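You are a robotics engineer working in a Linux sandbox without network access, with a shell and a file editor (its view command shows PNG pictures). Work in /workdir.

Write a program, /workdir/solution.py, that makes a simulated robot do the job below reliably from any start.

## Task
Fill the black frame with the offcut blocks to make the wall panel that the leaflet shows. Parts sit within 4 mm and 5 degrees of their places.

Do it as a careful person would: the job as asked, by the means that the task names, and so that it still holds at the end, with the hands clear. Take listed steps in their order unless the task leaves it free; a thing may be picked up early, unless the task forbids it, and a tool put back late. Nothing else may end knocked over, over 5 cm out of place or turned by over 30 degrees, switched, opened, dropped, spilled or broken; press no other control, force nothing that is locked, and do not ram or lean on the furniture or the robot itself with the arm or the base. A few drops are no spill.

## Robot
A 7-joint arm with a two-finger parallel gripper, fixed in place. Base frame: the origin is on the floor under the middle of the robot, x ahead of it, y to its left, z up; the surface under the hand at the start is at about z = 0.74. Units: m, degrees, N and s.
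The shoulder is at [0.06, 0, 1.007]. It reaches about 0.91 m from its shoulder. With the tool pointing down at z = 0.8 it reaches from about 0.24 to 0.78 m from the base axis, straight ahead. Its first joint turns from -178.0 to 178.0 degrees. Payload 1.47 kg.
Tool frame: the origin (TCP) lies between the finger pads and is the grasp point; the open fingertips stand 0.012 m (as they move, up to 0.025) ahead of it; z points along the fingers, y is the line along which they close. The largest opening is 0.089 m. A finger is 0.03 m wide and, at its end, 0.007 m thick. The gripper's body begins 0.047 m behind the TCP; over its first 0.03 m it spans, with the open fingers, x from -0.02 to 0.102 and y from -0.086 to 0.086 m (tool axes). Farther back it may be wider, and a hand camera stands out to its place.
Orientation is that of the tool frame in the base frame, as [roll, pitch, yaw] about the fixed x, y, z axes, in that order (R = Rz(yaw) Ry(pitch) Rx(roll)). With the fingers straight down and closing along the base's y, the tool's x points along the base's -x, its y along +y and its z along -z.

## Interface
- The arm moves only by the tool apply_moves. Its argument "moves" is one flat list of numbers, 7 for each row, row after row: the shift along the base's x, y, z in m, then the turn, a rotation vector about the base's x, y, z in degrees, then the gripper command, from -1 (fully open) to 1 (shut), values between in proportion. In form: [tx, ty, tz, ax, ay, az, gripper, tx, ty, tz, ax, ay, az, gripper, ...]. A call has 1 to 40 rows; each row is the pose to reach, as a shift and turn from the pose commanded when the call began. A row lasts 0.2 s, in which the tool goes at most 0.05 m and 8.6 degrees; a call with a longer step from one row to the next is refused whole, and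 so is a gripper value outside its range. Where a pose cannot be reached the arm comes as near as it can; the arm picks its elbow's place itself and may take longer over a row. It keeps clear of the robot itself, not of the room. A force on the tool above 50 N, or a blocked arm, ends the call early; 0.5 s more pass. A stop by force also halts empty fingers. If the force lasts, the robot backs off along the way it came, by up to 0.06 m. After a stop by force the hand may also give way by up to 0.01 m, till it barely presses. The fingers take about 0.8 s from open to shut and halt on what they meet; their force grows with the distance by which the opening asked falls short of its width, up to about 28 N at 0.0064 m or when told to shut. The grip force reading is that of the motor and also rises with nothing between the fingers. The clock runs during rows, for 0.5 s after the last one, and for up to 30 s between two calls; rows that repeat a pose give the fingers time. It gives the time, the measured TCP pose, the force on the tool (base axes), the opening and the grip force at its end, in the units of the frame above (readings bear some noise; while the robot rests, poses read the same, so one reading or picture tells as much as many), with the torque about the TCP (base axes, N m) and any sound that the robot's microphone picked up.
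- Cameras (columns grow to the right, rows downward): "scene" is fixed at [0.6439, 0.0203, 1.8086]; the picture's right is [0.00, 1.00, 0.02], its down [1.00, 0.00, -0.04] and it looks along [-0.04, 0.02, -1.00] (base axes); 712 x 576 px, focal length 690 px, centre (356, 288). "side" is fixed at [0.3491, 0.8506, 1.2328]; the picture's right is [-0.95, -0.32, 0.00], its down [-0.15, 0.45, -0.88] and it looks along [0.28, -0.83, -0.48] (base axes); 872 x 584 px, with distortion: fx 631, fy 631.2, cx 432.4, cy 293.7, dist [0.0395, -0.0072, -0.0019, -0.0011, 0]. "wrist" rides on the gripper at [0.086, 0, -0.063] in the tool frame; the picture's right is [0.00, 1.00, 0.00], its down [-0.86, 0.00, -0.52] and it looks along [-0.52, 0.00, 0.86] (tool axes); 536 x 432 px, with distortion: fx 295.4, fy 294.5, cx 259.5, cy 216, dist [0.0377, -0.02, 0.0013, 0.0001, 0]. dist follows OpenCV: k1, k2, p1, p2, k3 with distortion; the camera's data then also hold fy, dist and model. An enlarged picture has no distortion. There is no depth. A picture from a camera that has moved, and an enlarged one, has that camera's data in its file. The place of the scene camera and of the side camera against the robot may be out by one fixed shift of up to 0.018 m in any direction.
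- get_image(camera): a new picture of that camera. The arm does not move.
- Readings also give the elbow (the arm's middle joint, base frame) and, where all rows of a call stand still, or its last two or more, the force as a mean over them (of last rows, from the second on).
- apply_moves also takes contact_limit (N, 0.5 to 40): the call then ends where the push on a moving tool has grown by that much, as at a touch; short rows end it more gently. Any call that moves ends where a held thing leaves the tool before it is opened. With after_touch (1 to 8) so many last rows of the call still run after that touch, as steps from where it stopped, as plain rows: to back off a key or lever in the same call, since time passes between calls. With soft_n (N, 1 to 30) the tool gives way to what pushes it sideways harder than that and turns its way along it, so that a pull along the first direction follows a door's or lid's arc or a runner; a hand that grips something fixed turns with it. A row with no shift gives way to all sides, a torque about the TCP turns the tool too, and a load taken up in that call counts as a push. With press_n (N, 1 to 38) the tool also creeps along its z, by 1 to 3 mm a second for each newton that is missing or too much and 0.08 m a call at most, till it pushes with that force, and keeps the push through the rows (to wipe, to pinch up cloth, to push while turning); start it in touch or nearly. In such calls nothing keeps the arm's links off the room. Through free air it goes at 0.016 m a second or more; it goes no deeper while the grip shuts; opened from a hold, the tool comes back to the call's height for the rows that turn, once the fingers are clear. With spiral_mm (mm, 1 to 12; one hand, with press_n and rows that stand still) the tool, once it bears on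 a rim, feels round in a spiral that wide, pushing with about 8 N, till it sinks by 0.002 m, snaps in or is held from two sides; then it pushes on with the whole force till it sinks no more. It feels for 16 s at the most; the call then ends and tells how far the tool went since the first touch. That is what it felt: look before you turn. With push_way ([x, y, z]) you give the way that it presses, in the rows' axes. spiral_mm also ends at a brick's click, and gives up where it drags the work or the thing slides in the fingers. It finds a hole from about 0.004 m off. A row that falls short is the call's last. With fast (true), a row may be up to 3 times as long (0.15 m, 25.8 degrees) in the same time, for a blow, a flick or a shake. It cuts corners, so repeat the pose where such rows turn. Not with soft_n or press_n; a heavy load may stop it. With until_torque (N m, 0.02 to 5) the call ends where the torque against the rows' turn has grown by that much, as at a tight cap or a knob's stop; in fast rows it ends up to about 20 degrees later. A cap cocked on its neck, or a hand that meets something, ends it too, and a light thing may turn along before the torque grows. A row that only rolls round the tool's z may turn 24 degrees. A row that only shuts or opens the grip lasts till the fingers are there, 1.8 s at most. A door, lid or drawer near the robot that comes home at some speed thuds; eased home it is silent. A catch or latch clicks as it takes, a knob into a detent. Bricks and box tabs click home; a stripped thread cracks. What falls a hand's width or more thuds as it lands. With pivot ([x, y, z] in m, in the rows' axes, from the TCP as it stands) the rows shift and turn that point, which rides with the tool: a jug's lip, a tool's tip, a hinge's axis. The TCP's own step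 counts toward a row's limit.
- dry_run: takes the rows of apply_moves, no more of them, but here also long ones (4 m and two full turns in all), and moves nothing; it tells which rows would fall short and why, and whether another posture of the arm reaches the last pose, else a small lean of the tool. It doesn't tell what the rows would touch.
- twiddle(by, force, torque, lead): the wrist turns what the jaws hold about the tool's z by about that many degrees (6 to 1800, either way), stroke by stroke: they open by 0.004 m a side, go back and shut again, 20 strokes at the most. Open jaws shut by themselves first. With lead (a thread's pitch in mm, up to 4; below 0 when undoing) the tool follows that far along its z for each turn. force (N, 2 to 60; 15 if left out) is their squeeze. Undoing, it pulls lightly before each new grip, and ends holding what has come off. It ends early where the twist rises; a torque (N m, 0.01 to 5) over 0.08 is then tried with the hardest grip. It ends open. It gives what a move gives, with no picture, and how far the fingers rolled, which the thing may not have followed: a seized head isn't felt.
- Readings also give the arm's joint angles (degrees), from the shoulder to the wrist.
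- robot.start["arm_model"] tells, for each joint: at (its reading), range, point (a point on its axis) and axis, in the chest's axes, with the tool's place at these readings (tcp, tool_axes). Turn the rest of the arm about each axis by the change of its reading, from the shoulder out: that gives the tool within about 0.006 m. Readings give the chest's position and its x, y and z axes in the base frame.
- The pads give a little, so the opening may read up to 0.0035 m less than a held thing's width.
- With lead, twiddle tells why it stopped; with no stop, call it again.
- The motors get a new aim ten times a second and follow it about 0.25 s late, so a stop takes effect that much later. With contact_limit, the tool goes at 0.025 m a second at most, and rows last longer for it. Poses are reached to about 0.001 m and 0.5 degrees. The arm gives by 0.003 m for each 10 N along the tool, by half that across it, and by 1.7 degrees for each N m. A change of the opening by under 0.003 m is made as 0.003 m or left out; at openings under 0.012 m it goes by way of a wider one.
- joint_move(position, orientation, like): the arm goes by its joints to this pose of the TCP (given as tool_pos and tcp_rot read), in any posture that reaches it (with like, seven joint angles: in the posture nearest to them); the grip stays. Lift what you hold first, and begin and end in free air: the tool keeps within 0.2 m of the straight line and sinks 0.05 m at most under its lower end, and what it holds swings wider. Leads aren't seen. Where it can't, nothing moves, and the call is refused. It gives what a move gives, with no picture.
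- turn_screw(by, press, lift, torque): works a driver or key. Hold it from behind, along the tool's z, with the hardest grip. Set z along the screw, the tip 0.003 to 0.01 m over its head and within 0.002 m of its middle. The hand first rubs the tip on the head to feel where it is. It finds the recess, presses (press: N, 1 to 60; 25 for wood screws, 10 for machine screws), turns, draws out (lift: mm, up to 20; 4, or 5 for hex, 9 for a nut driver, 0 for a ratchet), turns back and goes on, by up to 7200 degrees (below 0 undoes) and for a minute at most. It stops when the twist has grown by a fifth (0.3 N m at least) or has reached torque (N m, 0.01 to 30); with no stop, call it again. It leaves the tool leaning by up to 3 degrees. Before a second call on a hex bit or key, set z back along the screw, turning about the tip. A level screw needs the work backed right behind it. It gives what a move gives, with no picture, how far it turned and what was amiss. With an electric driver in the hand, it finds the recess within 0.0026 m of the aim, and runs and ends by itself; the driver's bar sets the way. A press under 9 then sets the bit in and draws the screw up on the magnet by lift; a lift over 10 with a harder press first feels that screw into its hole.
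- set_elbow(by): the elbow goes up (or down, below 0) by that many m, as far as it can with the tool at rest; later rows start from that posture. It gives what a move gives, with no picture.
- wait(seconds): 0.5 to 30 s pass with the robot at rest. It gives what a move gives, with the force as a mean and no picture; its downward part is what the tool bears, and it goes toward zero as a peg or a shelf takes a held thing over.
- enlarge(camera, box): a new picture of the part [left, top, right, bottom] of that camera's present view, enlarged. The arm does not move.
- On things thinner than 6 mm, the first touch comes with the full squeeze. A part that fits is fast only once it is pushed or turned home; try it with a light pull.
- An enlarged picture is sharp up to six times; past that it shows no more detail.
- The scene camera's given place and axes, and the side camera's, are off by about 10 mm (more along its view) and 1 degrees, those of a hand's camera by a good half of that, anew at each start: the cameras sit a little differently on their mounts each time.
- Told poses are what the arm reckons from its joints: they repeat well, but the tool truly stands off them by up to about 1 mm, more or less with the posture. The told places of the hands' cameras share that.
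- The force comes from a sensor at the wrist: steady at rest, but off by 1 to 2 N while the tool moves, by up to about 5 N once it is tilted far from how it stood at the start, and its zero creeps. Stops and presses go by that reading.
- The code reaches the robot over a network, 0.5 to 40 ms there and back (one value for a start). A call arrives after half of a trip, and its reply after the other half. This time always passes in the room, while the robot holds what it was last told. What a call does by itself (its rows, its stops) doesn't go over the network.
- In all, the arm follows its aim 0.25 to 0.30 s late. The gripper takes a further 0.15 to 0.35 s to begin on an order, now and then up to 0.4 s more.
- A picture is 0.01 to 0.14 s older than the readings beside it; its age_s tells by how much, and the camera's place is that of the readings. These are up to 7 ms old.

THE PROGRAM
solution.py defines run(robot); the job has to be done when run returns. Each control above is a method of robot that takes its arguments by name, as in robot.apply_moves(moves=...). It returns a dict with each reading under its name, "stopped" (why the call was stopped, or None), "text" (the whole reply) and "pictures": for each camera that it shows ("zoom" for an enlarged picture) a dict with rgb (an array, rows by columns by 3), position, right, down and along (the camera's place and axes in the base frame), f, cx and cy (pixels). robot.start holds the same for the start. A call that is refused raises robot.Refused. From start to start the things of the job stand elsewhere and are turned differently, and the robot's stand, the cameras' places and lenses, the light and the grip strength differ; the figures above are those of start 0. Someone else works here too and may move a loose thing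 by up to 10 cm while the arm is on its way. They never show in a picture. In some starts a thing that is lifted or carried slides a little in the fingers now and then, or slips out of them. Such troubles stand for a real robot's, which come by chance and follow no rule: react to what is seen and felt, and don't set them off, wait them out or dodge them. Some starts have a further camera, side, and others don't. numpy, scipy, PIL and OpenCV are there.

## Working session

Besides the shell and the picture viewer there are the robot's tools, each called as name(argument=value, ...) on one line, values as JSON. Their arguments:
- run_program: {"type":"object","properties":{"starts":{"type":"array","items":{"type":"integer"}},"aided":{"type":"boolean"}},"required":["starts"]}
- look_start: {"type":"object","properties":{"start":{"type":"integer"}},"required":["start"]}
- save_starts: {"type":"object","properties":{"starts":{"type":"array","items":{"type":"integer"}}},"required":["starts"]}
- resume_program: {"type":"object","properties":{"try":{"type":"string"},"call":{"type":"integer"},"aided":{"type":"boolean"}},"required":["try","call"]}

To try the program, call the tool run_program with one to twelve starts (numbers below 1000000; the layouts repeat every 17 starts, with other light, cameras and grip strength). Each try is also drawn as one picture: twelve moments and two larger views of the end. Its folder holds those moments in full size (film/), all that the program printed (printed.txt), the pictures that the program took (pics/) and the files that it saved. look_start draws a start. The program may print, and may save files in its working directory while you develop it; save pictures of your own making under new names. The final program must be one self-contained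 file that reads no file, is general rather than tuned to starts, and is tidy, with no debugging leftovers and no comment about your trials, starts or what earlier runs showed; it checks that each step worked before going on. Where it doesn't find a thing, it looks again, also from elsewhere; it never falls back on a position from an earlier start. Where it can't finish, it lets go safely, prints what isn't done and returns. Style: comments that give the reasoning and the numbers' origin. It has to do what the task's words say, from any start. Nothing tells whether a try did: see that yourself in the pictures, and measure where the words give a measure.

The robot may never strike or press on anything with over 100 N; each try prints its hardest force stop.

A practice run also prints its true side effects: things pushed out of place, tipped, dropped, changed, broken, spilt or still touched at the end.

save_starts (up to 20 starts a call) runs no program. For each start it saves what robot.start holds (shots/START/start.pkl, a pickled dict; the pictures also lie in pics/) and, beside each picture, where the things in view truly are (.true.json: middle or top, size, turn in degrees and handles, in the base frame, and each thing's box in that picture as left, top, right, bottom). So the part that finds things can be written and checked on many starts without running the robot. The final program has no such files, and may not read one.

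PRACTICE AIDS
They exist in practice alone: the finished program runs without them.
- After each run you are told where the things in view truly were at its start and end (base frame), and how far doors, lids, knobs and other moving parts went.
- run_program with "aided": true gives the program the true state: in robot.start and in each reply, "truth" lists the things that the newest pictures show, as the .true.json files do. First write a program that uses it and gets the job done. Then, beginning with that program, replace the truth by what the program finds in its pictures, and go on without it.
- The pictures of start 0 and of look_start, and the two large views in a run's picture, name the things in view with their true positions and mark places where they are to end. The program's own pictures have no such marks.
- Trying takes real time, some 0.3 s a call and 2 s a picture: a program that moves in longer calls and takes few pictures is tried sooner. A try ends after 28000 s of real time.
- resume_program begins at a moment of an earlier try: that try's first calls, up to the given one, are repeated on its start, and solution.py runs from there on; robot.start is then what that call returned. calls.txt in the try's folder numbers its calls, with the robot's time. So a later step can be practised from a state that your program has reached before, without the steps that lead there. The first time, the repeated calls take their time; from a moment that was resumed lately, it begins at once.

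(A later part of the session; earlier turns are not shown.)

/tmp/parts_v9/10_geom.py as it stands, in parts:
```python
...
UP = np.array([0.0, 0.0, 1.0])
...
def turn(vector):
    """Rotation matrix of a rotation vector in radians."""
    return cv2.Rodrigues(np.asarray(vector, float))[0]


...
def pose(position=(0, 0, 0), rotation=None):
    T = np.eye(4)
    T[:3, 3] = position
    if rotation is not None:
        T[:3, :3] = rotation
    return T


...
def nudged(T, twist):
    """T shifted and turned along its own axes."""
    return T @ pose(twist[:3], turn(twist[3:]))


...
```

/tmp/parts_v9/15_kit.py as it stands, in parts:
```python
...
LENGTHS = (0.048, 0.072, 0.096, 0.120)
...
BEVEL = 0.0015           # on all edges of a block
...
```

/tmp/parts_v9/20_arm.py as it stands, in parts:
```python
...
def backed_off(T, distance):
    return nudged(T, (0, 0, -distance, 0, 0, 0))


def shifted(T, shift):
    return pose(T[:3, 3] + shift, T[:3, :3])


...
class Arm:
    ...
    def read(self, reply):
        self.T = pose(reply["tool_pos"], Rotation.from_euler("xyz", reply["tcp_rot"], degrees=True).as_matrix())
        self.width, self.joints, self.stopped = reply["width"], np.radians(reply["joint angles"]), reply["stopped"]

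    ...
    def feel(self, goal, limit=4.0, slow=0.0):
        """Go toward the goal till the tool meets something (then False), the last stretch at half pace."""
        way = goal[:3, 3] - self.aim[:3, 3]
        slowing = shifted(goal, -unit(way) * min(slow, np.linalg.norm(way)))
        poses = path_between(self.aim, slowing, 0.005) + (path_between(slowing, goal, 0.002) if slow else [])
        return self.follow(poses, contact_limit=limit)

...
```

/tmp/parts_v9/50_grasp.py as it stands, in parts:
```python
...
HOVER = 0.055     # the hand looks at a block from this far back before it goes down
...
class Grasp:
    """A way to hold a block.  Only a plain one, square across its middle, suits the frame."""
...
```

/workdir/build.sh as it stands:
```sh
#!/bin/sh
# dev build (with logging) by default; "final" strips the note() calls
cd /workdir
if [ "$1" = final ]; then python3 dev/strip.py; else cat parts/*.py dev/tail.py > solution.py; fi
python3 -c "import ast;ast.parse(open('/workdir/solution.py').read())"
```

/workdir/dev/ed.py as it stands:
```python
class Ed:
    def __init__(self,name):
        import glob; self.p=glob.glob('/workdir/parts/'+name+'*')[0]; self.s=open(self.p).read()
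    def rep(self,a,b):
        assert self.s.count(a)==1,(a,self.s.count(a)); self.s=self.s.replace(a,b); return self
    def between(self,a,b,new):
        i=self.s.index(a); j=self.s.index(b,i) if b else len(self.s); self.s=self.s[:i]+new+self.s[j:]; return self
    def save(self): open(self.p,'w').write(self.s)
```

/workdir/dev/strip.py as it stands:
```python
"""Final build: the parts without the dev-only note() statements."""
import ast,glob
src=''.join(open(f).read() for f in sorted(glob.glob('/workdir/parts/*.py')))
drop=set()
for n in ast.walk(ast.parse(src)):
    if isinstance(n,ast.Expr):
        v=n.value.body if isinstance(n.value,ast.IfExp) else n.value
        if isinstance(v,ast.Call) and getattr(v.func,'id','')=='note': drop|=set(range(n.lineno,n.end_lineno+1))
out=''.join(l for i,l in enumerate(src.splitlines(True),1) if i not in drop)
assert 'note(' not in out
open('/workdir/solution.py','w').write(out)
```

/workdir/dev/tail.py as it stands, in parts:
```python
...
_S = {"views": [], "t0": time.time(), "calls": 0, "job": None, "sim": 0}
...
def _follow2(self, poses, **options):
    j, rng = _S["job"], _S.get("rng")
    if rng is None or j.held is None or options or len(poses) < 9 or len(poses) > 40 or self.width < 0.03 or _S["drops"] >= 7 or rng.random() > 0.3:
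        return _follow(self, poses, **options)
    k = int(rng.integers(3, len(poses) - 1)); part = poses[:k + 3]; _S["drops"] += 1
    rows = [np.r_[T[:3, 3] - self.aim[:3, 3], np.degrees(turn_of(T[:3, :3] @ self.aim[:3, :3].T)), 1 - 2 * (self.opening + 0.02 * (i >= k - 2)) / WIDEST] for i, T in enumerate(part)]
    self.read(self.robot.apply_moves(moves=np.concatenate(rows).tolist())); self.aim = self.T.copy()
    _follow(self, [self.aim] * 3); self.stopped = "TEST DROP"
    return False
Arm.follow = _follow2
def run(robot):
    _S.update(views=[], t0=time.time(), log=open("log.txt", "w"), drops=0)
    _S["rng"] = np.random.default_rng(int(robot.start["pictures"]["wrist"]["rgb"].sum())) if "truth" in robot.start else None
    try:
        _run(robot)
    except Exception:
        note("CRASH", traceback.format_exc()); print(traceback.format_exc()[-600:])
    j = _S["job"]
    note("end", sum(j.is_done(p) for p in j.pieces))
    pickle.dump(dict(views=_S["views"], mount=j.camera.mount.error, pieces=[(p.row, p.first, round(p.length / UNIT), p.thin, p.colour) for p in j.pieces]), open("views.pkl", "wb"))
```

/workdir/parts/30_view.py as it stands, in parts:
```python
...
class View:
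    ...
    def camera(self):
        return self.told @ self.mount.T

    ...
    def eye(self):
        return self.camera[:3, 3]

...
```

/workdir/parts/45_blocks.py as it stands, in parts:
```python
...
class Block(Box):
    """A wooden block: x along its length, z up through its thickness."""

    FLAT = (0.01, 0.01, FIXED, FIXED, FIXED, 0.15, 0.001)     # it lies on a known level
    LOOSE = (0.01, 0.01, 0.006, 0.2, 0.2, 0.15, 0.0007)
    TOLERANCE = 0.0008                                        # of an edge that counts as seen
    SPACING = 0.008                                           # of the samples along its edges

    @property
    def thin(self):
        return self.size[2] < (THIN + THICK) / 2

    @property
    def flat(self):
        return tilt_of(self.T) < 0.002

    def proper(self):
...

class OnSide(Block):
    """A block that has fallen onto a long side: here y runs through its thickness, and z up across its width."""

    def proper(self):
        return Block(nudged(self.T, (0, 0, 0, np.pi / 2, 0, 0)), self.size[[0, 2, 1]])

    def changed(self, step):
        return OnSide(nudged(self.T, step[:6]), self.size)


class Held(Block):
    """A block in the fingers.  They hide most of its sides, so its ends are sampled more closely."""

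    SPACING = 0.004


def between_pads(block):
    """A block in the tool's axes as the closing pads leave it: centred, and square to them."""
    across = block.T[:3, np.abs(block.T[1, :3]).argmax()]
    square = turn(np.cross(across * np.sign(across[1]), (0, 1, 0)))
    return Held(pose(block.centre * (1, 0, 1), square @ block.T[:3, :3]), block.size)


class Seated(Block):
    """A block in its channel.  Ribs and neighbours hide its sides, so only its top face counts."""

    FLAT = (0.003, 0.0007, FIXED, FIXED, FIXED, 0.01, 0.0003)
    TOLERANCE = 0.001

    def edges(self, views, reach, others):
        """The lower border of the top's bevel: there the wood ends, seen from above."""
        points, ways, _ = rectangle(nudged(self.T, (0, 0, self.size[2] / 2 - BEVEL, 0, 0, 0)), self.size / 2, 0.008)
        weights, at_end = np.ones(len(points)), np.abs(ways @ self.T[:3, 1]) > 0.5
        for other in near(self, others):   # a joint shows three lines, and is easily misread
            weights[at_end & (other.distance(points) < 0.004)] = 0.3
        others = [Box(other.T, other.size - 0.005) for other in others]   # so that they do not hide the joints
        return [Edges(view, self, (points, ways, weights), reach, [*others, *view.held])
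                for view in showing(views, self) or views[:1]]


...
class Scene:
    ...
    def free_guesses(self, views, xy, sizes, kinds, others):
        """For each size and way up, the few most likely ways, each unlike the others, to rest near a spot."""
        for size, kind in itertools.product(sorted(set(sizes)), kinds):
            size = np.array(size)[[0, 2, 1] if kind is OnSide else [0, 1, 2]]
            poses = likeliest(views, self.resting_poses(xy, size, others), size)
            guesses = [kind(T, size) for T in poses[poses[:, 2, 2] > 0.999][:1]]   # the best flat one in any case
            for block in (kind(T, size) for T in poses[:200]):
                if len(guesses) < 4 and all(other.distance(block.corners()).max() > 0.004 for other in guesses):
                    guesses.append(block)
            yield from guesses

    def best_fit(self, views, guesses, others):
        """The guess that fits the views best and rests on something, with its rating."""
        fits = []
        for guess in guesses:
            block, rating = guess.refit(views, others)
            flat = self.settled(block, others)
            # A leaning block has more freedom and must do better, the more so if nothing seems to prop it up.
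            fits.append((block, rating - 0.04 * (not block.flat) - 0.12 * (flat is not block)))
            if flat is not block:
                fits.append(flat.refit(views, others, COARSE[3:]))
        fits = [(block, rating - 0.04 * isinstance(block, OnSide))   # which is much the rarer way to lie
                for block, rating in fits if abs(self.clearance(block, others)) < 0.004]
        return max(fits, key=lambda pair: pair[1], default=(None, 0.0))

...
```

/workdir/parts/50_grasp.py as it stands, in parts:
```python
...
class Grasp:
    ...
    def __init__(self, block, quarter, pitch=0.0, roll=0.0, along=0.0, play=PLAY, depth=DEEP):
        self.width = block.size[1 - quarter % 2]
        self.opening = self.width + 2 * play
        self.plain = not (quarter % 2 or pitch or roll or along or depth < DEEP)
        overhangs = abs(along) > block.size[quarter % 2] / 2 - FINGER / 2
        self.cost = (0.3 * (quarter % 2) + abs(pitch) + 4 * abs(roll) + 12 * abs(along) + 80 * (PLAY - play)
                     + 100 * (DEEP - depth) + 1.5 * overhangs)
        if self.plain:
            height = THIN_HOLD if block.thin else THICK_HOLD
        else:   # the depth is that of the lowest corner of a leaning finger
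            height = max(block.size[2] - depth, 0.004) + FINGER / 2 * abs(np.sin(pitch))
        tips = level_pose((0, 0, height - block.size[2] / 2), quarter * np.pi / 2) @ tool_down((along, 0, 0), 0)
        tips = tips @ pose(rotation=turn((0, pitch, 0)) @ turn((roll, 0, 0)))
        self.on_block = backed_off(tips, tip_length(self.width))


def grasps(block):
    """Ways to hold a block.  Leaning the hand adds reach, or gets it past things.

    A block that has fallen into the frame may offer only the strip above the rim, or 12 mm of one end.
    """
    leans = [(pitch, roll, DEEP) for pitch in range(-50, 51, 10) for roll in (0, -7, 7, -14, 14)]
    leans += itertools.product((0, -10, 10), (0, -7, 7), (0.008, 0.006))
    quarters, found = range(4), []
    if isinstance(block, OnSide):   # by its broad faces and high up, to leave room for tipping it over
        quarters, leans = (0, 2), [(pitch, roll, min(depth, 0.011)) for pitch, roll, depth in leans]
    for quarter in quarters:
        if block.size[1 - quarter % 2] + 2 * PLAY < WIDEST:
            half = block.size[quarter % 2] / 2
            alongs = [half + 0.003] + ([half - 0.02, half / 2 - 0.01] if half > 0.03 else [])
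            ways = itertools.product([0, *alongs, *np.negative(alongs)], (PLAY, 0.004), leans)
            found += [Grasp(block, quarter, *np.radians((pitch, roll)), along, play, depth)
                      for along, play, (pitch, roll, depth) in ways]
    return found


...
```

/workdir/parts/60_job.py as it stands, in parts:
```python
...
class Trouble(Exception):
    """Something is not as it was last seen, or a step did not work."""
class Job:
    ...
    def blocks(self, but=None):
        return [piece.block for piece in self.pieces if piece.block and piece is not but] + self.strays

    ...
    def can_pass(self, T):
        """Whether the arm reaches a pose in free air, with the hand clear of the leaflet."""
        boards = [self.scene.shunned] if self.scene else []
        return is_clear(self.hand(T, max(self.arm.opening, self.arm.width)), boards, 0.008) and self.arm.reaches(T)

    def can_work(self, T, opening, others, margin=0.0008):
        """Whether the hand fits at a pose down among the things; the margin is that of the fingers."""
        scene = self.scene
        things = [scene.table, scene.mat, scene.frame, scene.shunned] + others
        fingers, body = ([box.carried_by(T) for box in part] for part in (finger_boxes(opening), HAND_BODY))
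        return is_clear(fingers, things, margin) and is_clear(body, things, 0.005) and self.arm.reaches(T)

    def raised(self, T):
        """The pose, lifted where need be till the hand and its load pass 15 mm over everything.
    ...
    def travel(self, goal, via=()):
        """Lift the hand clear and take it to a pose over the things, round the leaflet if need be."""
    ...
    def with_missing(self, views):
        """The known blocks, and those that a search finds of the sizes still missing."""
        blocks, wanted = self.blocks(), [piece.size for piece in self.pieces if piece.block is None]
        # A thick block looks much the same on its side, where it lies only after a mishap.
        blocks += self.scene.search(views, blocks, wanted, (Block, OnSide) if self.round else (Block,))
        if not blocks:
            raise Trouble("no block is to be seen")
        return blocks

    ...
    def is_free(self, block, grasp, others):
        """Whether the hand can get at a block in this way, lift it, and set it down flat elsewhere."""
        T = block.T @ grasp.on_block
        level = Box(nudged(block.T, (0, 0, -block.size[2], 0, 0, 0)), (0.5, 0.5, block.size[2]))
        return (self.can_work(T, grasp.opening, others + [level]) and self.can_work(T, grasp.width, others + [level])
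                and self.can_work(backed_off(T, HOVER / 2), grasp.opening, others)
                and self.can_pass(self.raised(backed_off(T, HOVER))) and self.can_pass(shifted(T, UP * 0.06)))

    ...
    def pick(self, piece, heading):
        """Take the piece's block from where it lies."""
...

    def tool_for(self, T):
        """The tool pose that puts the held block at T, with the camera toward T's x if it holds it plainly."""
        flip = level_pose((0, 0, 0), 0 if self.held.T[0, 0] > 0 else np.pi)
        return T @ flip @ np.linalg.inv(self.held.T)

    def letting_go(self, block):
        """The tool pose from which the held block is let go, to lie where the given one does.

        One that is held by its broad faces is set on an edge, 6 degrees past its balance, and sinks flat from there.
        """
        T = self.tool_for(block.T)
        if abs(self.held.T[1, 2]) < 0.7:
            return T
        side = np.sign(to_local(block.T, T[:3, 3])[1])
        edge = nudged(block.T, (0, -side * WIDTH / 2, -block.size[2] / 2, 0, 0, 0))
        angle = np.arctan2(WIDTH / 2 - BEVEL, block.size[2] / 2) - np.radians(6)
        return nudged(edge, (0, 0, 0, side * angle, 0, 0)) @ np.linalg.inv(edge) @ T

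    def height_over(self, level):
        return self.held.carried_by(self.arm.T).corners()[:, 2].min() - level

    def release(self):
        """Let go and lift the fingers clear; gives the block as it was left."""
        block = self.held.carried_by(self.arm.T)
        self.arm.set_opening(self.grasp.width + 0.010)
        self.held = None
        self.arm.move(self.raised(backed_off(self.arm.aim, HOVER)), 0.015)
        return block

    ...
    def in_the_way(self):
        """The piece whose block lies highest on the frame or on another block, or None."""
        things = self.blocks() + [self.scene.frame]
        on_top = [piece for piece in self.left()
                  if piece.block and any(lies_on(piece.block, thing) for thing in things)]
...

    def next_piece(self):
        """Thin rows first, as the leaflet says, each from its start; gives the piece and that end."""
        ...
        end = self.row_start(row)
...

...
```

```bash
cd /workdir && sed -n 318,328p runs/027_start215/calls.txt
```

```text
318 562.9 s apply_moves
319 562.9 s enlarge
320 564.9 s apply_moves
321 564.9 s enlarge
322 566.9 s apply_moves
323 567.0 s enlarge
324 598.1 s apply_moves
325 599.3 s apply_moves
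326 600.5 s apply_moves
327 601.7 s apply_moves
328 607.7 s apply_moves
```

resume_program(try="027_start215", call=326)

```text
start 215: the program ran to its end; ended at 1065 s after 272 calls; force stops 0; side effects: none; picture: runs/028_start215/film.png
truly, at the start (base frame, m): black panel frame middle [0.448, -0.007, 0.76], turned 171.0 degrees; long thin oak block middle [0.502, 0.218, 0.76], turned -90.0 degrees; short thin walnut block middle [0.435, 0.324, 0.761], turned -92.0 degrees; medium thin grey block middle [0.368, -0.352, 0.76], turned -91.0 degrees; medium thin red block middle [0.368, -0.246, 0.761], turned -89.0 degrees; short thick red block middle [0.553, -0.217, 0.767], turned 121.0 degrees; longest thick maple block middle [0.586, -0.367, 0.768], turned -68.0 degrees; medium thick walnut block middle [0.435, -0.352, 0.767], turned -91.0 degrees; short thick cherry block middle [0.667, 0.286, 0.756], turned -127.0 degrees; longest thin grey block middle [0.301, -0.352, 0.76], turned -92.0 degrees; medium thin cherry block middle [0.435, -0.246, 0.761], turned -91.0 degrees; long thin maple block middle [0.569, 0.3, 0.76], turned -92.0 degrees; long thick walnut block middle [0.502, -0.34, 0.768], turned -88.0 degrees; short thick maple block middle [0.368, 0.194, 0.767], turned -89.0 degrees; long thick red block middle [0.368, 0.3, 0.767], turned -88.0 degrees; short thick grey block middle [0.296, -0.208, 0.768], turned 95.0 degrees
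truly, at the end (base frame, m): black panel frame middle [0.451, -0.007, 0.76], turned 171.0 degrees; long thin oak block middle [0.537, -0.088, 0.769], turned 171.0 degrees; short thin walnut block middle [0.466, -0.078, 0.77], turned 171.0 degrees; medium thin grey block middle [0.407, -0.068, 0.769], turned -9.0 degrees; medium thin red block middle [0.336, -0.058, 0.77], turned -9.0 degrees; short thick red block middle [0.567, -0.052, 0.776], turned 171.0 degrees; longest thick maple block middle [0.484, -0.039, 0.777], turned -9.0 degrees; medium thick walnut block middle [0.389, -0.025, 0.776], turned -9.0 degrees; short thick cherry block middle [0.33, -0.016, 0.777], turned 171.0 degrees; longest thin grey block middle [0.537, -0.007, 0.769], turned -9.0 degrees; medium thin cherry block middle [0.442, 0.007, 0.77], turned -9.0 degrees; long thin maple block middle [0.359, 0.02, 0.769], turned 171.0 degrees; long thick walnut block middle [0.555, 0.03, 0.777], turned -9.0 degrees; short thick maple block middle [0.484, 0.042, 0.776], turned 171.0 degrees; long thick red block middle [0.413, 0.052, 0.776], turned 171.0 degrees; short thick grey block middle [0.341, 0.062, 0.777], turned 171.0 degrees
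Setback: the arm stopped on its way (stopped in row 10: the held thing left the tool; the commanded pose is now the measured one).
Setback: the arm stopped on its way (stopped in row 6: the held thing left the tool; the commanded pose is now the measured one).
```

```bash
cd /workdir; ./build.sh; grep -v -E " (spot|candidate|known|colours) " runs/028_start215/log.txt | cut -c1-140 | sed -n 1,40p; grep -c . runs/028_start215/log.txt; grep -E "TROUBLE|STOP" runs/028_start215/log.txt | cut -c1-150
```

```text
   45   639 v13  stock mount [ 6.17  7.8  -2.04 -2.45  8.29 13.23] frame [451.75   4.88 760.  ] 171.45 [313.32 221.32  16.  ] missing [] str
   45   639 v13  lay the thick 120 mm block of row 2, 48 mm from the left -1
   58   660 v14  look 0.88 d [-0.24 -0.13 -0.39] [-0.91  0.01 -0.03] t32.0
   63   666 v14  held 0.036 0.17 [ 0.92  0.   22.45]
   66   668 v15  in hand 0.89 0.48 d [0.31 0.48 0.24] [-0.    0.02  0.  ] t32.0
   71   671 v16  in hand 0.91 0.34 d [-0.82 -0.15  0.14] [-0.   -0.04  0.  ] t32.0
   77   676 v16  aside -0.11 9.70 [ 561.68 -199.39  768.  ]
   80   679 v16  lay the thick 120 mm block of row 2, 48 mm from the left -1
   81   681 v17  look 0.78 d [-0.27  0.57  0.  ] [-0.    0.    0.04] t32.0
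   86   687 v17  held 0.036 0.000 [-0.23 -0.   28.9 ]
   91   691 v18  in hand 0.81 0.38 d [-0.48 -0.38 -0.1 ] [-0.   -0.24  0.  ] t32.0
   91   691 v18  frame 0.95 [0.83 0.32 4.11] d [-0.28 -0.5  -0.6 ] [-0.    0.    0.01] t16.0
   91   691 v18  neighbour 0.68 d [ 0.23  0.22 -0.  ] [-0.    0.    0.05] t30.8
   99   696 v18  pushed 5.69 [-3.8  0.6  0.9] [4.43 0.33 9.91]
  104   698 v18  down -0.28 [-3.8  0.7  5. ] [5.02 0.05 0.  ]
  108   702 v19  frame 0.89 [0.81 0.36 4.44] d [-0.2   0.   -0.92] [-0.    0.    0.06] t16.0
  108   702 v19  placed 0.94 [-0.72 -0.31] -0.021
  108   702 v19  lay the thick 72 mm block of row 2, 168 mm from the left -1
  112   706 v20  look 0.83 d [ 0.02  0.07 -0.07] [ 0.   -0.   -0.08] t30.1
  117   711 v20  held 0.036 0.000 [-0.01 -0.   29.36]
  123   715 v21  in hand 0.84 0.41 d [ 0.38  0.41 -0.1 ] [ 0.    0.17 -0.  ] t30.1
  123   715 v21  frame 0.96 [1.   0.3  4.12] d [-0.   -0.04 -0.81] [-0.    0.   -0.03] t16.0
  123   715 v21  neighbour 0.70 d [-0.56  0.01  0.  ] [-0.   -0.    0.03] t32.0
  129   720 v21  pushed 3.50 [-2.1 -0.7 -0.4] [ 2.81 -0.03 10.  ]
  135   722 v21  down -0.048 [-0.6 -0.1  0.9] [ 2.65  0.33 -0.  ]
  138   726 v22  frame 0.90 [0.61 0.31 4.5 ] d [ 0.4  -0.13 -0.73] [ 0. -0. -0.] t16.0
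  138   726 v22  placed 0.77 [-1.46 -0.2 ] -0.029
  138   726 v22  lay the thick 48 mm block of row 2, 240 mm from the left -1
  143   732 v23  look 0.82 d [ 0.32 -0.11  0.  ] [-0.    0.    0.67] t32.0
  147   738 v23  held 0.048 0.30 [ 0.15 -0.   19.  ]
  151   740 v24  in hand 0.72 -0.43 d [-0.43  0.91  0.35] [-0.01  0.    0.  ] t32.0
  156   744 v25  in hand 0.75 0.17 d [-0.21 -1.07 -0.31] [0.02 0.   0.  ] t32.0
  163   749 v25  aside -0.11 0.14 [546.68 280.61 768.  ]
  166   752 v25  lay the thick 48 mm block of row 2, 240 mm from the left -1
  170   756 v26  look 0.85 d [-0.77 -0.08  0.  ] [0.   0.   0.22] t32.0
  175   762 v26  held 0.036 0.000 [-0.34 -0.   28.3 ]
  178   764 v26  STOP stopped in row 10: the held thing left the tool; the commanded pose is now the measured one [ 51.   3. -29. 135.   2. 
  178   764 v26  TROUBLE the arm stopped on its way (stopped in row 10: the held thing left the tool; the commanded pose is now the measured
  221   806 v40  stock mount [ 6.17  7.8  -2.04 -2.45  8.29 13.23] frame [452.15   4.78 760.  ] 171.48 [313.32 221.32  16.  ] missing [] str
  221   806 v40  lay the thick 48 mm block of row 2, 240 mm from the left -1
135
  178   764 v26  STOP stopped in row 10: the held thing left the tool; the commanded pose is now the measured one [ 51.   3. -29. 135.   2.  42.  47.]
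  178   764 v26  TROUBLE the arm stopped on its way (stopped in row 10: the held thing left the tool; the commanded pose is now the measured one)
  303   885 v47  STOP stopped in row 6: the held thing left the tool; the commanded pose is now the measured one [ 24.  -9.   5. 148.   1.  41. -50.]
  303   885 v47  TROUBLE the arm stopped on its way (stopped in row 6: the held thing left the tool; the commanded pose is now the measured one)
```

```bash
cd /workdir && cp -r parts /tmp/parts_v10 && cat > /tmp/e.py <<'EOF'
exec(open('dev/ed.py').read())
e=Ed('45_blocks')
e.rep('''    SPACING = 0.008                                           # of the samples along its edges
''','''    SPACING = 0.008                                           # of the samples along its edges
    AXES = [0, 1, 2]                                          # which of length, width and thickness x, y and z are
''')
e.between('class OnSide(Block):','class Held(Block):','''class Toppled(Block):
    """A block that has fallen onto another face; z is up all the same."""

    def proper(self):
        return Block(pose(self.centre, self.T[:3, self.AXES] * (1, 1, -1)), self.size[self.AXES])

    def changed(self, step):
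        return type(self)(nudged(self.T, step[:6]), self.size)


class OnSide(Toppled):
    AXES = [0, 2, 1]


class OnEnd(Toppled):
    AXES = [2, 1, 0]


''')
e.between('def between_pads(block):','class Seated(Block):','''def between_pads(block):
    """A block in the tool's axes as the closing pads leave it: centred, and square to them.

    Its opposite faces are alike, so its z is taken toward the hand and its x toward the camera.
    """
    across = block.T[:3, np.abs(block.T[1, :3]).argmax()]
    axes = turn(np.cross(across * np.sign(across[1]), (0, 1, 0))) @ block.T[:3, :3]
    x, z = np.copysign(1, (axes[0, 0], -axes[2, 2]))
    return Held(pose(block.centre * (1, 0, 1), axes * (x, x * z, z)), block.size)


''')
e.rep('''            size = np.array(size)[[0, 2, 1] if kind is OnSide else [0, 1, 2]]
''','''            size = np.array(size)[kind.AXES]
            if size[2] > LENGTHS[0]:   # a longer block would not stay on its end
                continue
''')
e.rep("isinstance(block, OnSide))   # which","isinstance(block, Toppled))   # which")
e.save()
e=Ed('50_grasp')
e.rep('''        self.width = block.size[1 - quarter % 2]
''','''        self.width, self.upright = block.size[1 - quarter % 2], block.AXES[2]
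''')
e.rep("if isinstance(block, OnSide):   # by its broad faces and high up, to leave room for tipping it over","if isinstance(block, Toppled):   # high up, to leave room for tipping it over")
e.save()
e=Ed('60_job')
e.rep("(Block, OnSide) if self.round else (Block,))","(Block, OnSide, OnEnd) if self.round else (Block,))")
e.between('    def tool_for(self, T):','    def height_over(self, level):','''    def tool_for(self, T):
        """The tool pose that puts the held block at T."""
        return T @ np.linalg.inv(self.held.T)

    def letting_go(self, block):
        """The tool pose from which the held block is let go, to lie where the given one does.

        A toppled one is set on an edge, 6 degrees past its balance, and sinks flat from there.
        """
        T, axis = self.tool_for(block.T), self.grasp.upright
        if axis == 2:
            return T
        to_hand = np.eye(3)[axis] * -np.sign(self.held.T[2, axis])
        edge = block.T @ pose(-(to_hand + UP) * block.size / 2)
        angle = np.arctan2(block.size[axis] / 2 - BEVEL, block.size[2] / 2) - np.radians(6)
        return edge @ pose(rotation=turn(np.cross(to_hand, UP) * angle)) @ np.linalg.inv(edge) @ T

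''')
e.save()
s=open('dev/tail.py').read()
s=s.replace('''def run(robot):
    _S.update(''','''_lay = Job.lay_next
def _lay2(self):
    """test: stand a short thick block on its end, once"""
    due = self.next_piece()[0]
    if _S.get("rng") is not None and not _S.get("stood") and not due.thin and due.length < 0.05 and due.block and due.block.flat and not self.in_the_way():
        b, o = due.block, self.blocks(but=due)
        for q, p in itertools.product((0, 2), (45, -45)):
            g = Grasp(b, q, np.radians(p)); up = [shifted(b.T @ pose(rotation=turn((0, s * np.pi / 2, 0))), UP * (0.024 - b.size[2] / 2)) @ g.on_block for s in (-1, 1)]
            T = min(up, key=lambda T: T[2, 2])
            if self.is_free(b, g, o) and self.can_work(T, g.opening, o) and self.can_pass(self.raised(backed_off(T, HOVER))):
                _S["stood"] = True; rng, _S["rng"] = _S["rng"], None
                self.choose_grasp = lambda *a, **k: g
                try: self.pick(due, 0.0)
                finally: del self.choose_grasp
                self.travel(T); self.arm.feel(shifted(T, -UP * 0.004), slow=0.016); self.release(); _S["rng"] = rng
                raise Trouble("TEST stood on end")
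    _lay(self)
Job.lay_next = _lay2
def run(robot):
    _S.update(''')
s=s.replace('_S["drops"] >= 7 or rng.random() > 0.3','_S["drops"] >= 8 or rng.random() > 0.25')
open('dev/tail.py','w').write(s)
EOF
python3 /tmp/e.py && ./build.sh && python3 dev/r38.py 022_start108:276 | grep -v '^    '
```

```text
022_start108 276 14s 19 missing []
   new the thick 48 mm block of row 4, 240 mm from the left OnSide [0.462 0.104 0.77 ] tilt 0 yaw 180 r 0.73
```

run_program(starts=[113,125,114,116,117,118], aided=true)

```text
start 113: the program ran to its end; ended at 1048 s after 610 calls; force stops 0; side effects: none; picture: runs/029_start113/film.png
truly, at the start (base frame, m): black panel frame middle [0.448, -0.007, 0.76], turned 171.0 degrees; long thin oak block middle [0.502, 0.218, 0.76], turned -90.0 degrees; short thin walnut block middle [0.435, 0.324, 0.761], turned -92.0 degrees; medium thin grey block middle [0.368, -0.352, 0.76], turned -91.0 degrees; medium thin red block middle [0.368, -0.246, 0.761], turned -89.0 degrees; short thick red block middle [0.553, -0.217, 0.767], turned 121.0 degrees; longest thick maple block middle [0.586, -0.367, 0.768], turned -68.0 degrees; medium thick walnut block middle [0.435, -0.352, 0.767], turned -91.0 degrees; short thick cherry block middle [0.667, 0.286, 0.756], turned -127.0 degrees; longest thin grey block middle [0.301, -0.352, 0.76], turned -92.0 degrees; medium thin cherry block middle [0.435, -0.246, 0.761], turned -91.0 degrees; long thin maple block middle [0.569, 0.3, 0.76], turned -92.0 degrees; long thick walnut block middle [0.502, -0.34, 0.768], turned -88.0 degrees; short thick maple block middle [0.368, 0.194, 0.767], turned -89.0 degrees; long thick red block middle [0.368, 0.3, 0.767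], turned -89.0 degrees; short thick grey block middle [0.296, -0.208, 0.768], turned 95.0 degrees
truly, at the end (base frame, m): black panel frame middle [0.449, -0.007, 0.76], turned 171.0 degrees; long thin oak block middle [0.534, -0.088, 0.769], turned 171.0 degrees; short thin walnut block middle [0.463, -0.077, 0.77], turned 171.0 degrees; medium thin grey block middle [0.404, -0.067, 0.769], turned -9.0 degrees; medium thin red block middle [0.333, -0.056, 0.77], turned -9.0 degrees; short thick red block middle [0.564, -0.052, 0.776], turned 171.0 degrees; longest thick maple block middle [0.481, -0.039, 0.777], turned -9.0 degrees; medium thick walnut block middle [0.386, -0.024, 0.776], turned -9.0 degrees; short thick cherry block middle [0.327, -0.016, 0.777], turned 171.0 degrees; longest thin grey block middle [0.535, -0.007, 0.769], turned -9.0 degrees; medium thin cherry block middle [0.44, 0.008, 0.77], turned -9.0 degrees; long thin maple block middle [0.357, 0.021, 0.769], turned 171.0 degrees; long thick walnut block middle [0.553, 0.03, 0.777], turned -9.0 degrees; short thick maple block middle [0.482, 0.041, 0.776], turned 171.0 degrees; long thick red block middle [0.411, 0.053, 0.776], turned 171.0 degrees; short thick grey block middle [0.339, 0.064, 0.777], turned 171.0 degrees
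Setback: the arm stopped on its way (TEST DROP).
Setback: the arm stopped on its way (TEST DROP).
Setback: the arm stopped on its way (TEST DROP).
Setback: the thick 48 mm block of row 2, 240 mm from the left is no longer where it was.
Setback: the arm stopped on its way (TEST DROP).

start 125: the program ran to its end; ended at 1310 s after 733 calls; force stops 0; side effects: none; picture: runs/029_start125/film.png
truly, at the start (base frame, m): black panel frame middle [0.567, -0.041, 0.76], turned -169.0 degrees; long thin oak block middle [0.652, 0.218, 0.76], turned -90.0 degrees; short thin walnut block middle [0.638, 0.395, 0.761], turned 33.0 degrees; medium thin grey block middle [0.518, -0.352, 0.76], turned -91.0 degrees; medium thin red block middle [0.518, -0.246, 0.761], turned -89.0 degrees; short thick red block middle [0.652, -0.234, 0.767], turned -91.0 degrees; longest thick maple block middle [0.719, -0.27, 0.768], turned -91.0 degrees; medium thick walnut block middle [0.585, -0.352, 0.767], turned -91.0 degrees; short thick cherry block middle [0.803, 0.294, 0.756], turned 67.0 degrees; longest thin grey block middle [0.451, -0.352, 0.76], turned -92.0 degrees; medium thin cherry block middle [0.585, -0.246, 0.761], turned -91.0 degrees; long thin maple block middle [0.719, 0.3, 0.76], turned -92.0 degrees; long thick walnut block middle [0.652, -0.34, 0.768], turned -88.0 degrees; short thick maple block middle [0.518, 0.194, 0.767], turned -89.0 degrees; long thick red block middle [0.518, 0.3, 0.767], turned -88.0 degrees; short thick grey block middle [0.451, -0.234, 0.768], turned -88.0 degrees
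truly, at the end (base frame, m): black panel frame middle [0.569, -0.041, 0.76], turned -169.0 degrees; long thin oak block middle [0.677, -0.089, 0.769], turned -169.0 degrees; short thin walnut block middle [0.606, -0.102, 0.77], turned 11.0 degrees; medium thin grey block middle [0.547, -0.114, 0.769], turned 11.0 degrees; medium thin red block middle [0.477, -0.127, 0.77], turned 11.0 degrees; short thick red block middle [0.693, -0.045, 0.776], turned 11.0 degrees; longest thick maple block middle [0.611, -0.061, 0.777], turned 11.0 degrees; medium thick walnut block middle [0.516, -0.079, 0.776], turned 11.0 degrees; short thick cherry block middle [0.457, -0.09, 0.777], turned 11.0 degrees; longest thin grey block middle [0.65, -0.012, 0.769], turned 11.0 degrees; medium thin cherry block middle [0.556, -0.03, 0.77], turned 11.0 degrees; long thin maple block middle [0.473, -0.046, 0.769], turned -169.0 degrees; long thick walnut block middle [0.654, 0.03, 0.777], turned 11.0 degrees; short thick maple block middle [0.584, 0.015, 0.776], turned -169.0 degrees; long thick red block middle [0.513, 0.002, 0.776], turned -169.0 degrees; short thick grey block middle [0.442, -0.012, 0.777], turned 11.0 degrees
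Setback: the arm stopped on its way (TEST DROP).
Setback: the arm stopped on its way (TEST DROP).
Setback: the arm stopped on its way (TEST DROP).
Setback: the arm stopped on its way (TEST DROP).
Setback: the arm stopped on its way (TEST DROP).
Setback: the thin 72 mm block of row 5, 216 mm from the left is not to be seen.
Setback: the arm stopped on its way (TEST DROP).
Setback: the arm stopped on its way (stopped in row 5: the held thing left the tool; the commanded pose is now the measured one).

start 114: the program ran to its end; ended at 1533 s after 888 calls; force stops 0; side effects: none; picture: runs/029_start114/film.png
truly, at the start (base frame, m): black panel frame middle [0.523, -0.02, 0.76], turned -90.0 degrees; long thin oak block middle [0.552, 0.218, 0.76], turned -90.0 degrees; short thin walnut block middle [0.623, 0.292, 0.761], turned -11.0 degrees; medium thin grey block middle [0.418, -0.352, 0.76], turned -91.0 degrees; medium thin red block middle [0.418, -0.246, 0.761], turned -89.0 degrees; short thick red block middle [0.678, -0.279, 0.755], turned -110.0 degrees; longest thick maple block middle [0.619, -0.27, 0.768], turned -91.0 degrees; medium thick walnut block middle [0.485, -0.352, 0.767], turned -91.0 degrees; short thick cherry block middle [0.696, 0.249, 0.756], turned 121.0 degrees; longest thin grey block middle [0.351, -0.352, 0.76], turned -92.0 degrees; medium thin cherry block middle [0.489, -0.263, 0.761], turned 82.0 degrees; long thin maple block middle [0.613, 0.356, 0.76], turned -180.0 degrees; long thick walnut block middle [0.552, -0.34, 0.768], turned -88.0 degrees; short thick maple block middle [0.327, 0.073, 0.767], turned -171.0 degrees; long thick red block middle [0.438, 0.336, 0.767], turned 176.0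 degrees; short thick grey block middle [0.336, -0.188, 0.768], turned 48.0 degrees
truly, at the end (base frame, m): black panel frame middle [0.523, -0.02, 0.76], turned -90.0 degrees; long thin oak block middle [0.59, 0.075, 0.769], turned -90.0 degrees; short thin walnut block middle [0.591, 0.003, 0.77], turned -90.0 degrees; medium thin grey block middle [0.59, -0.057, 0.769], turned -90.0 degrees; medium thin red block middle [0.59, -0.13, 0.77], turned 90.0 degrees; short thick red block middle [0.551, 0.099, 0.776], turned -90.0 degrees; longest thick maple block middle [0.55, 0.015, 0.777], turned -90.0 degrees; medium thick walnut block middle [0.55, -0.081, 0.776], turned -90.0 degrees; short thick cherry block middle [0.55, -0.141, 0.777], turned -90.0 degrees; longest thin grey block middle [0.51, 0.063, 0.769], turned -90.0 degrees; medium thin cherry block middle [0.51, -0.034, 0.77], turned 90.0 degrees; long thin maple block middle [0.511, -0.118, 0.769], turned 90.0 degrees; long thick walnut block middle [0.471, 0.074, 0.777], turned -90.0 degrees; short thick maple block middle [0.471, 0.002, 0.776], turned 90.0 degrees; long thick red block middle [0.471, -0.07, 0.776], turned 90.0 degrees; short thick grey block middle [0.47, -0.142, 0.777], turned -90.0 degrees
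Setback: the arm stopped on its way (stopped in row 9: the held thing left the tool; the commanded pose is now the measured one).
Setback: the fingers did not close on the thin 72 mm block of row 1, 144 mm from the left.
Setback: the arm stopped on its way (TEST DROP).
Setback: the arm stopped on its way (stopped in row 13: the held thing left the tool; the commanded pose is now the measured one).
Setback: the arm stopped on its way (TEST DROP).
Setback: the arm stopped on its way (stopped in row 6: the held thing left the tool; the commanded pose is now the measured one).
Setback: the arm stopped on its way (TEST DROP).
Setback: the arm stopped on its way (TEST DROP).
Setback: the arm stopped on its way (stopped in row 5: the held thing left the tool; the commanded pose is now the measured one).
Setback: TEST stood on end.
Setback: the arm stopped on its way (stopped in row 10: the held thing left the tool; the commanded pose is now the measured one).
Setback: the arm stopped on its way (TEST DROP).

start 116: the program ran to its end; ended at 1329 s after 739 calls; force stops 0; side effects: none; picture: runs/029_start116/film.png
truly, at the start (base frame, m): black panel frame middle [0.523, -0.02, 0.76], turned -90.0 degrees; long thin oak block middle [0.552, 0.218, 0.76], turned -90.0 degrees; short thin walnut block middle [0.485, 0.324, 0.761], turned -92.0 degrees; medium thin grey block middle [0.418, -0.352, 0.76], turned -91.0 degrees; medium thin red block middle [0.418, -0.246, 0.761], turned -89.0 degrees; short thick red block middle [0.68, -0.324, 0.755], turned 97.0 degrees; longest thick maple block middle [0.619, -0.27, 0.768], turned -91.0 degrees; medium thick walnut block middle [0.485, -0.352, 0.767], turned -91.0 degrees; short thick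 cherry block middle [0.71, 0.262, 0.756], turned -116.0 degrees; longest thin grey block middle [0.351, -0.352, 0.76], turned -92.0 degrees; medium thin cherry block middle [0.485, -0.246, 0.761], turned -91.0 degrees; long thin maple block middle [0.467, 0.404, 0.76], turned 14.0 degrees; long thick walnut block middle [0.552, -0.34, 0.768], turned -88.0 degrees; short thick maple block middle [0.351, 0.042, 0.767], turned 22.0 degrees; long thick red block middle [0.418, 0.3, 0.767], turned -88.0 degrees; short thick grey block middle [0.352, -0.064, 0.768], turned 72.0 degrees
truly, at the end (base frame, m): black panel frame middle [0.523, -0.021, 0.76], turned -90.0 degrees; long thin oak block middle [0.59, 0.074, 0.769], turned -90.0 degrees; short thin walnut block middle [0.59, 0.002, 0.77], turned -90.0 degrees; medium thin grey block middle [0.591, -0.058, 0.769], turned -90.0 degrees; medium thin red block middle [0.59, -0.13, 0.77], turned -90.0 degrees; short thick red block middle [0.55, 0.098, 0.776], turned 90.0 degrees; longest thick maple block middle [0.55, 0.014, 0.777], turned -90.0 degrees; medium thick walnut block middle [0.551, -0.082, 0.776], turned -90.0 degrees; short thick cherry block middle [0.55, -0.142, 0.777], turned -90.0 degrees; longest thin grey block middle [0.51, 0.062, 0.769], turned -90.0 degrees; medium thin cherry block middle [0.511, -0.034, 0.77], turned -90.0 degrees; long thin maple block middle [0.511, -0.118, 0.769], turned -90.0 degrees; long thick walnut block middle [0.471, 0.074, 0.777], turned -90.0 degrees; short thick maple block middle [0.471, 0.002, 0.776], turned -90.0 degrees; long thick red block middle [0.471, -0.07, 0.776], turned -90.0 degrees; short thick grey block middle [0.47, -0.142, 0.777], turned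 90.0 degrees
Setback: the arm stopped on its way (TEST DROP).
Setback: the arm stopped on its way (TEST DROP).
Setback: the arm stopped on its way (TEST DROP).
Setback: the arm stopped on its way (TEST DROP).
Setback: the arm stopped on its way (TEST DROP).
Setback: the arm stopped on its way (TEST DROP).
Setback: the arm stopped on its way (stopped in row 10: the held thing left the tool; the commanded pose is now the measured one).
Setback: the fingers did not close on the thin 48 mm block of row 5, 168 mm from the left.
Setback: the arm stopped on its way (stopped in row 8: the held thing left the tool; the commanded pose is now the measured one).

start 117: the program ran to its end; ended at 1061 s after 625 calls; force stops 0; side effects: none; picture: runs/029_start117/film.png
truly, at the start (base frame, m): black panel frame middle [0.573, -0.02, 0.76], turned -90.0 degrees; long thin oak block middle [0.602, 0.218, 0.76], turned -90.0 degrees; short thin walnut block middle [0.559, 0.391, 0.761], turned -72.0 degrees; medium thin grey block middle [0.468, -0.352, 0.76], turned -91.0 degrees; medium thin red block middle [0.468, -0.246, 0.761], turned -89.0 degrees; short thick red block middle [0.602, -0.234, 0.767], turned -91.0 degrees; longest thick maple block middle [0.669, -0.27, 0.768], turned -91.0 degrees; medium thick walnut block middle [0.541, -0.386, 0.767], turned 96.0 degrees; short thick cherry block middle [0.758, 0.275, 0.756], turned 154.0 degrees; longest thin grey block middle [0.373, -0.368, 0.76], turned 105.0 degrees; medium thin cherry block middle [0.535, -0.246, 0.761], turned -91.0 degrees; long thin maple block middle [0.669, 0.3, 0.76], turned -92.0 degrees; long thick walnut block middle [0.602, -0.34, 0.768], turned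 -88.0 degrees; short thick maple block middle [0.372, 0.012, 0.767], turned -54.0 degrees; long thick red block middle [0.477, 0.238, 0.767], turned -100.0 degrees; short thick grey block middle [0.371, -0.197, 0.768], turned 44.0 degrees
truly, at the end (base frame, m): black panel frame middle [0.573, -0.022, 0.76], turned -90.0 degrees; long thin oak block middle [0.641, 0.073, 0.769], turned -90.0 degrees; short thin walnut block middle [0.641, 0.001, 0.77], turned -90.0 degrees; medium thin grey block middle [0.64, -0.059, 0.769], turned -90.0 degrees; medium thin red block middle [0.64, -0.131, 0.77], turned -90.0 degrees; short thick red block middle [0.6, 0.097, 0.776], turned -90.0 degrees; longest thick maple block middle [0.6, 0.013, 0.777], turned -90.0 degrees; medium thick walnut block middle [0.6, -0.083, 0.776], turned 90.0 degrees; short thick cherry block middle [0.6, -0.143, 0.777], turned 90.0 degrees; longest thin grey block middle [0.561, 0.061, 0.769], turned 90.0 degrees; medium thin cherry block middle [0.56, -0.035, 0.77], turned -90.0 degrees; long thin maple block middle [0.56, -0.119, 0.769], turned -90.0 degrees; long thick walnut block middle [0.521, 0.073, 0.777], turned -90.0 degrees; short thick maple block middle [0.52, 0.001, 0.776], turned -90.0 degrees; long thick red block middle [0.52, -0.071, 0.776], turned -90.0 degrees; short thick grey block middle [0.52, -0.143, 0.777], turned -90.0 degrees
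Setback: the arm stopped on its way (TEST DROP).
Setback: there is no free way for the hand.
Setback: the arm stopped on its way (TEST DROP).
Setback: the arm stopped on its way (TEST DROP).
Setback: TEST stood on end.

start 118: the program ran to its end; ended at 1304 s after 767 calls; force stops 0; side effects: none; picture: runs/029_start118/film.png
truly, at the start (base frame, m): black panel frame middle [0.522, -0.076, 0.76], turned -90.0 degrees; long thin oak block middle [0.55, 0.162, 0.76], turned -90.0 degrees; short thin walnut block middle [0.368, 0.332, 0.761], turned 98.0 degrees; medium thin grey block middle [0.417, -0.408, 0.76], turned -91.0 degrees; medium thin red block middle [0.417, -0.302, 0.761], turned -89.0 degrees; short thick red block middle [0.551, -0.29, 0.767], turned -91.0 degrees; longest thick maple block middle [0.618, -0.326, 0.768], turned -91.0 degrees; medium thick walnut block middle [0.484, -0.408, 0.767], turned -91.0 degrees; short thick cherry block middle [0.632, 0.155, 0.768], turned -18.0 degrees; longest thin grey block middle [0.35, -0.408, 0.76], turned -92.0 degrees; medium thin cherry block middle [0.484, -0.302, 0.761], turned -91.0 degrees; long thin maple block middle [0.617, 0.244, 0.76], turned -92.0 degrees; long thick walnut block middle [0.551, -0.396, 0.768], turned -88.0 degrees; short thick maple block middle [0.348, -0.012, 0.767], turned -177.0 degrees; long thick red block middle [0.416, 0.244, 0.767], turned -88.0 degrees; short thick grey block middle [0.327, -0.212, 0.768], turned -14.0 degrees
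truly, at the end (base frame, m): black panel frame middle [0.522, -0.076, 0.76], turned -90.0 degrees; long thin oak block middle [0.589, 0.018, 0.769], turned -90.0 degrees; short thin walnut block middle [0.589, -0.054, 0.77], turned 90.0 degrees; medium thin grey block middle [0.589, -0.114, 0.769], turned -90.0 degrees; medium thin red block middle [0.589, -0.186, 0.77], turned -90.0 degrees; short thick red block middle [0.549, 0.043, 0.776], turned -90.0 degrees; longest thick maple block middle [0.549, -0.041, 0.777], turned -90.0 degrees; medium thick walnut block middle [0.549, -0.138, 0.776], turned -90.0 degrees; short thick cherry block middle [0.549, -0.198, 0.777], turned -90.0 degrees; longest thin grey block middle [0.509, 0.006, 0.769], turned -90.0 degrees; medium thin cherry block middle [0.509, -0.09, 0.77], turned -90.0 degrees; long thin maple block middle [0.509, -0.174, 0.769], turned -90.0 degrees; long thick walnut block middle [0.469, 0.018, 0.777], turned -90.0 degrees; short thick maple block middle [0.469, -0.054, 0.776], turned 90.0 degrees; long thick red block middle [0.469, -0.126, 0.776], turned -90.0 degrees; short thick grey block middle [0.469, -0.198, 0.777], turned 90.0 degrees
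Setback: the arm stopped on its way (TEST DROP).
Setback: the fingers met something on the way down to the thin 96 mm block of row 3, 192 mm from the left.
Setback: the arm stopped on its way (TEST DROP).
Setback: the arm stopped on its way (TEST DROP).
Setback: the arm stopped on its way (TEST DROP).
Setback: the arm stopped on its way (TEST DROP).
Setback: the arm stopped on its way (TEST DROP).
Setback: the arm stopped on its way (TEST DROP).
Setback: the arm stopped on its way (TEST DROP).
```

```bash
cd /workdir; F() { grep -v -E " (spot|candidate|known|colours|frame|neighbour) " $1 | cut -c1-150; }; F runs/029_start117/log.txt | grep -B6 -A10 "no free way" ; echo; F runs/029_start117/log.txt | grep -A10 "stood on end"; echo; F runs/029_start114/log.txt | grep -A9 "stood on end"; python3 dev/ends.py runs/029_start*
```

```text
  412   351 v57  look 0.78 d [-0.14  0.1   0.  ] [ 0.  -0.  -0.2] t18.0
  417   357 v57  held 0.036 0.000 [ 0.25  0.   23.4 ]
  422   362 v57  TROUBLE the arm stopped on its way (TEST DROP)
  535   401 v71  lay the thin 72 mm block of row 5, 0 mm from the left 1
  556   437 v72  look 0.80 d [ 0.23  1.11 -0.4 ] [-0.82  0.29  0.4 ] t18.0
  562   444 v72  held 0.036 0.000 [ 0.17 -0.   23.65]
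  562   444 v72  TROUBLE there is no free way for the hand
  568   447 v73  in hand 0.86 -0.82 d [0.81 0.82 0.94] [-0.   -0.23 -0.  ] t18.0
  571   449 v74  in hand 0.87 -0.72 d [-0.14  1.13  0.1 ] [-0.  -0.4  0. ] t18.0
  577   454 v74  aside 2.28 0.70 [419.06 268.37 761.  ]
  621   500 v88  lay the thin 72 mm block of row 5, 0 mm from the left 1
  632   516 v89  look 0.76 d [-0.31 -0.17  0.  ] [-0.   -0.    0.09] t18.0
  637   522 v89  held 0.036 0.000 [-0.27 -0.   23.6 ]
  642   525 v90  in hand 0.85 0.072 d [ 1.09 -0.07  1.76] [-0.   -0.29 -0.  ] t18.0
  647   530 v90  pushed 3.50 [-1.2  0.  -0.5] [ 3.04  0.34 10.16]
  650   532 v90  down 1.92 [-1.   0.1 -0.4] [3.11 0.34 1.96]
  653   536 v91  placed 0.83 [0.22 0.34] -0.040

  964   842 v151 TROUBLE TEST stood on end
 1018   883 v165 lay the thick 48 mm block of row 4, 240 mm from the left 1
 1034   911 v166 look 0.75 d [ 0.45 -0.23  0.  ] [ 0.    0.   -0.61] t48.0
 1040   917 v166 held 0.036 0.90 [-0.08 -0.   37.9 ]
 1043   919 v167 in hand 0.81 0.37 d [ 1.52 -0.37 -1.27] [ 0.   -0.48 -0.  ] t31.0
 1046   921 v168 in hand 0.80 0.41 d [ 0.3  -0.02 -0.19] [ 0.   -0.28 -0.  ] t31.0
 1053   926 v168 aside -0.37 41.40 [ 404.06 -196.63  767.5 ]
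 1056   930 v168 lay the thick 48 mm block of row 4, 240 mm from the left 1
 1058   932 v169 look 0.63 d [-4.45 -0.81  0.18] [ 0.   -0.   -0.11] t31.4
 1063   937 v169 held 0.036 0.000 [ 0.21 -0.   28.92]
 1068   940 v170 in hand 0.85 0.73 d [ 0.72 -0.73  2.31] [ 0.   -0.08 -0.  ] t31.4

 1226  1175 v224 TROUBLE TEST stood on end
 1280  1218 v238 lay the thick 48 mm block of row 4, 240 mm from the left 1
 1295  1245 v239 look 0.56 d [-1.14 -0.52  0.  ] [0.   0.   0.62] t48.0
 1300  1250 v239 held 0.036 0.90 [ 0.31 -0.   36.9 ]
 1303  1252 v240 in hand 0.86 -0.18 d [ 1.78  0.18 -0.56] [ 0.   -0.39 -0.  ] t31.0
 1307  1254 v241 in hand 0.84 -0.33 d [ 0.89  0.92 -0.01] [ 0.   -0.36 -0.  ] t31.0
 1313  1260 v241 aside 0.34 41.20 [ 354.26 -186.6   767.5 ]
 1316  1263 v241 lay the thick 48 mm block of row 4, 240 mm from the left 1
 1319  1265 v242 look 0.69 d [-3.74  0.19  0.21] [ 0.  -0.   0.1] t31.4
 1324  1271 v242 held 0.036 0.000 [ 0.26  0.   28.99]
```

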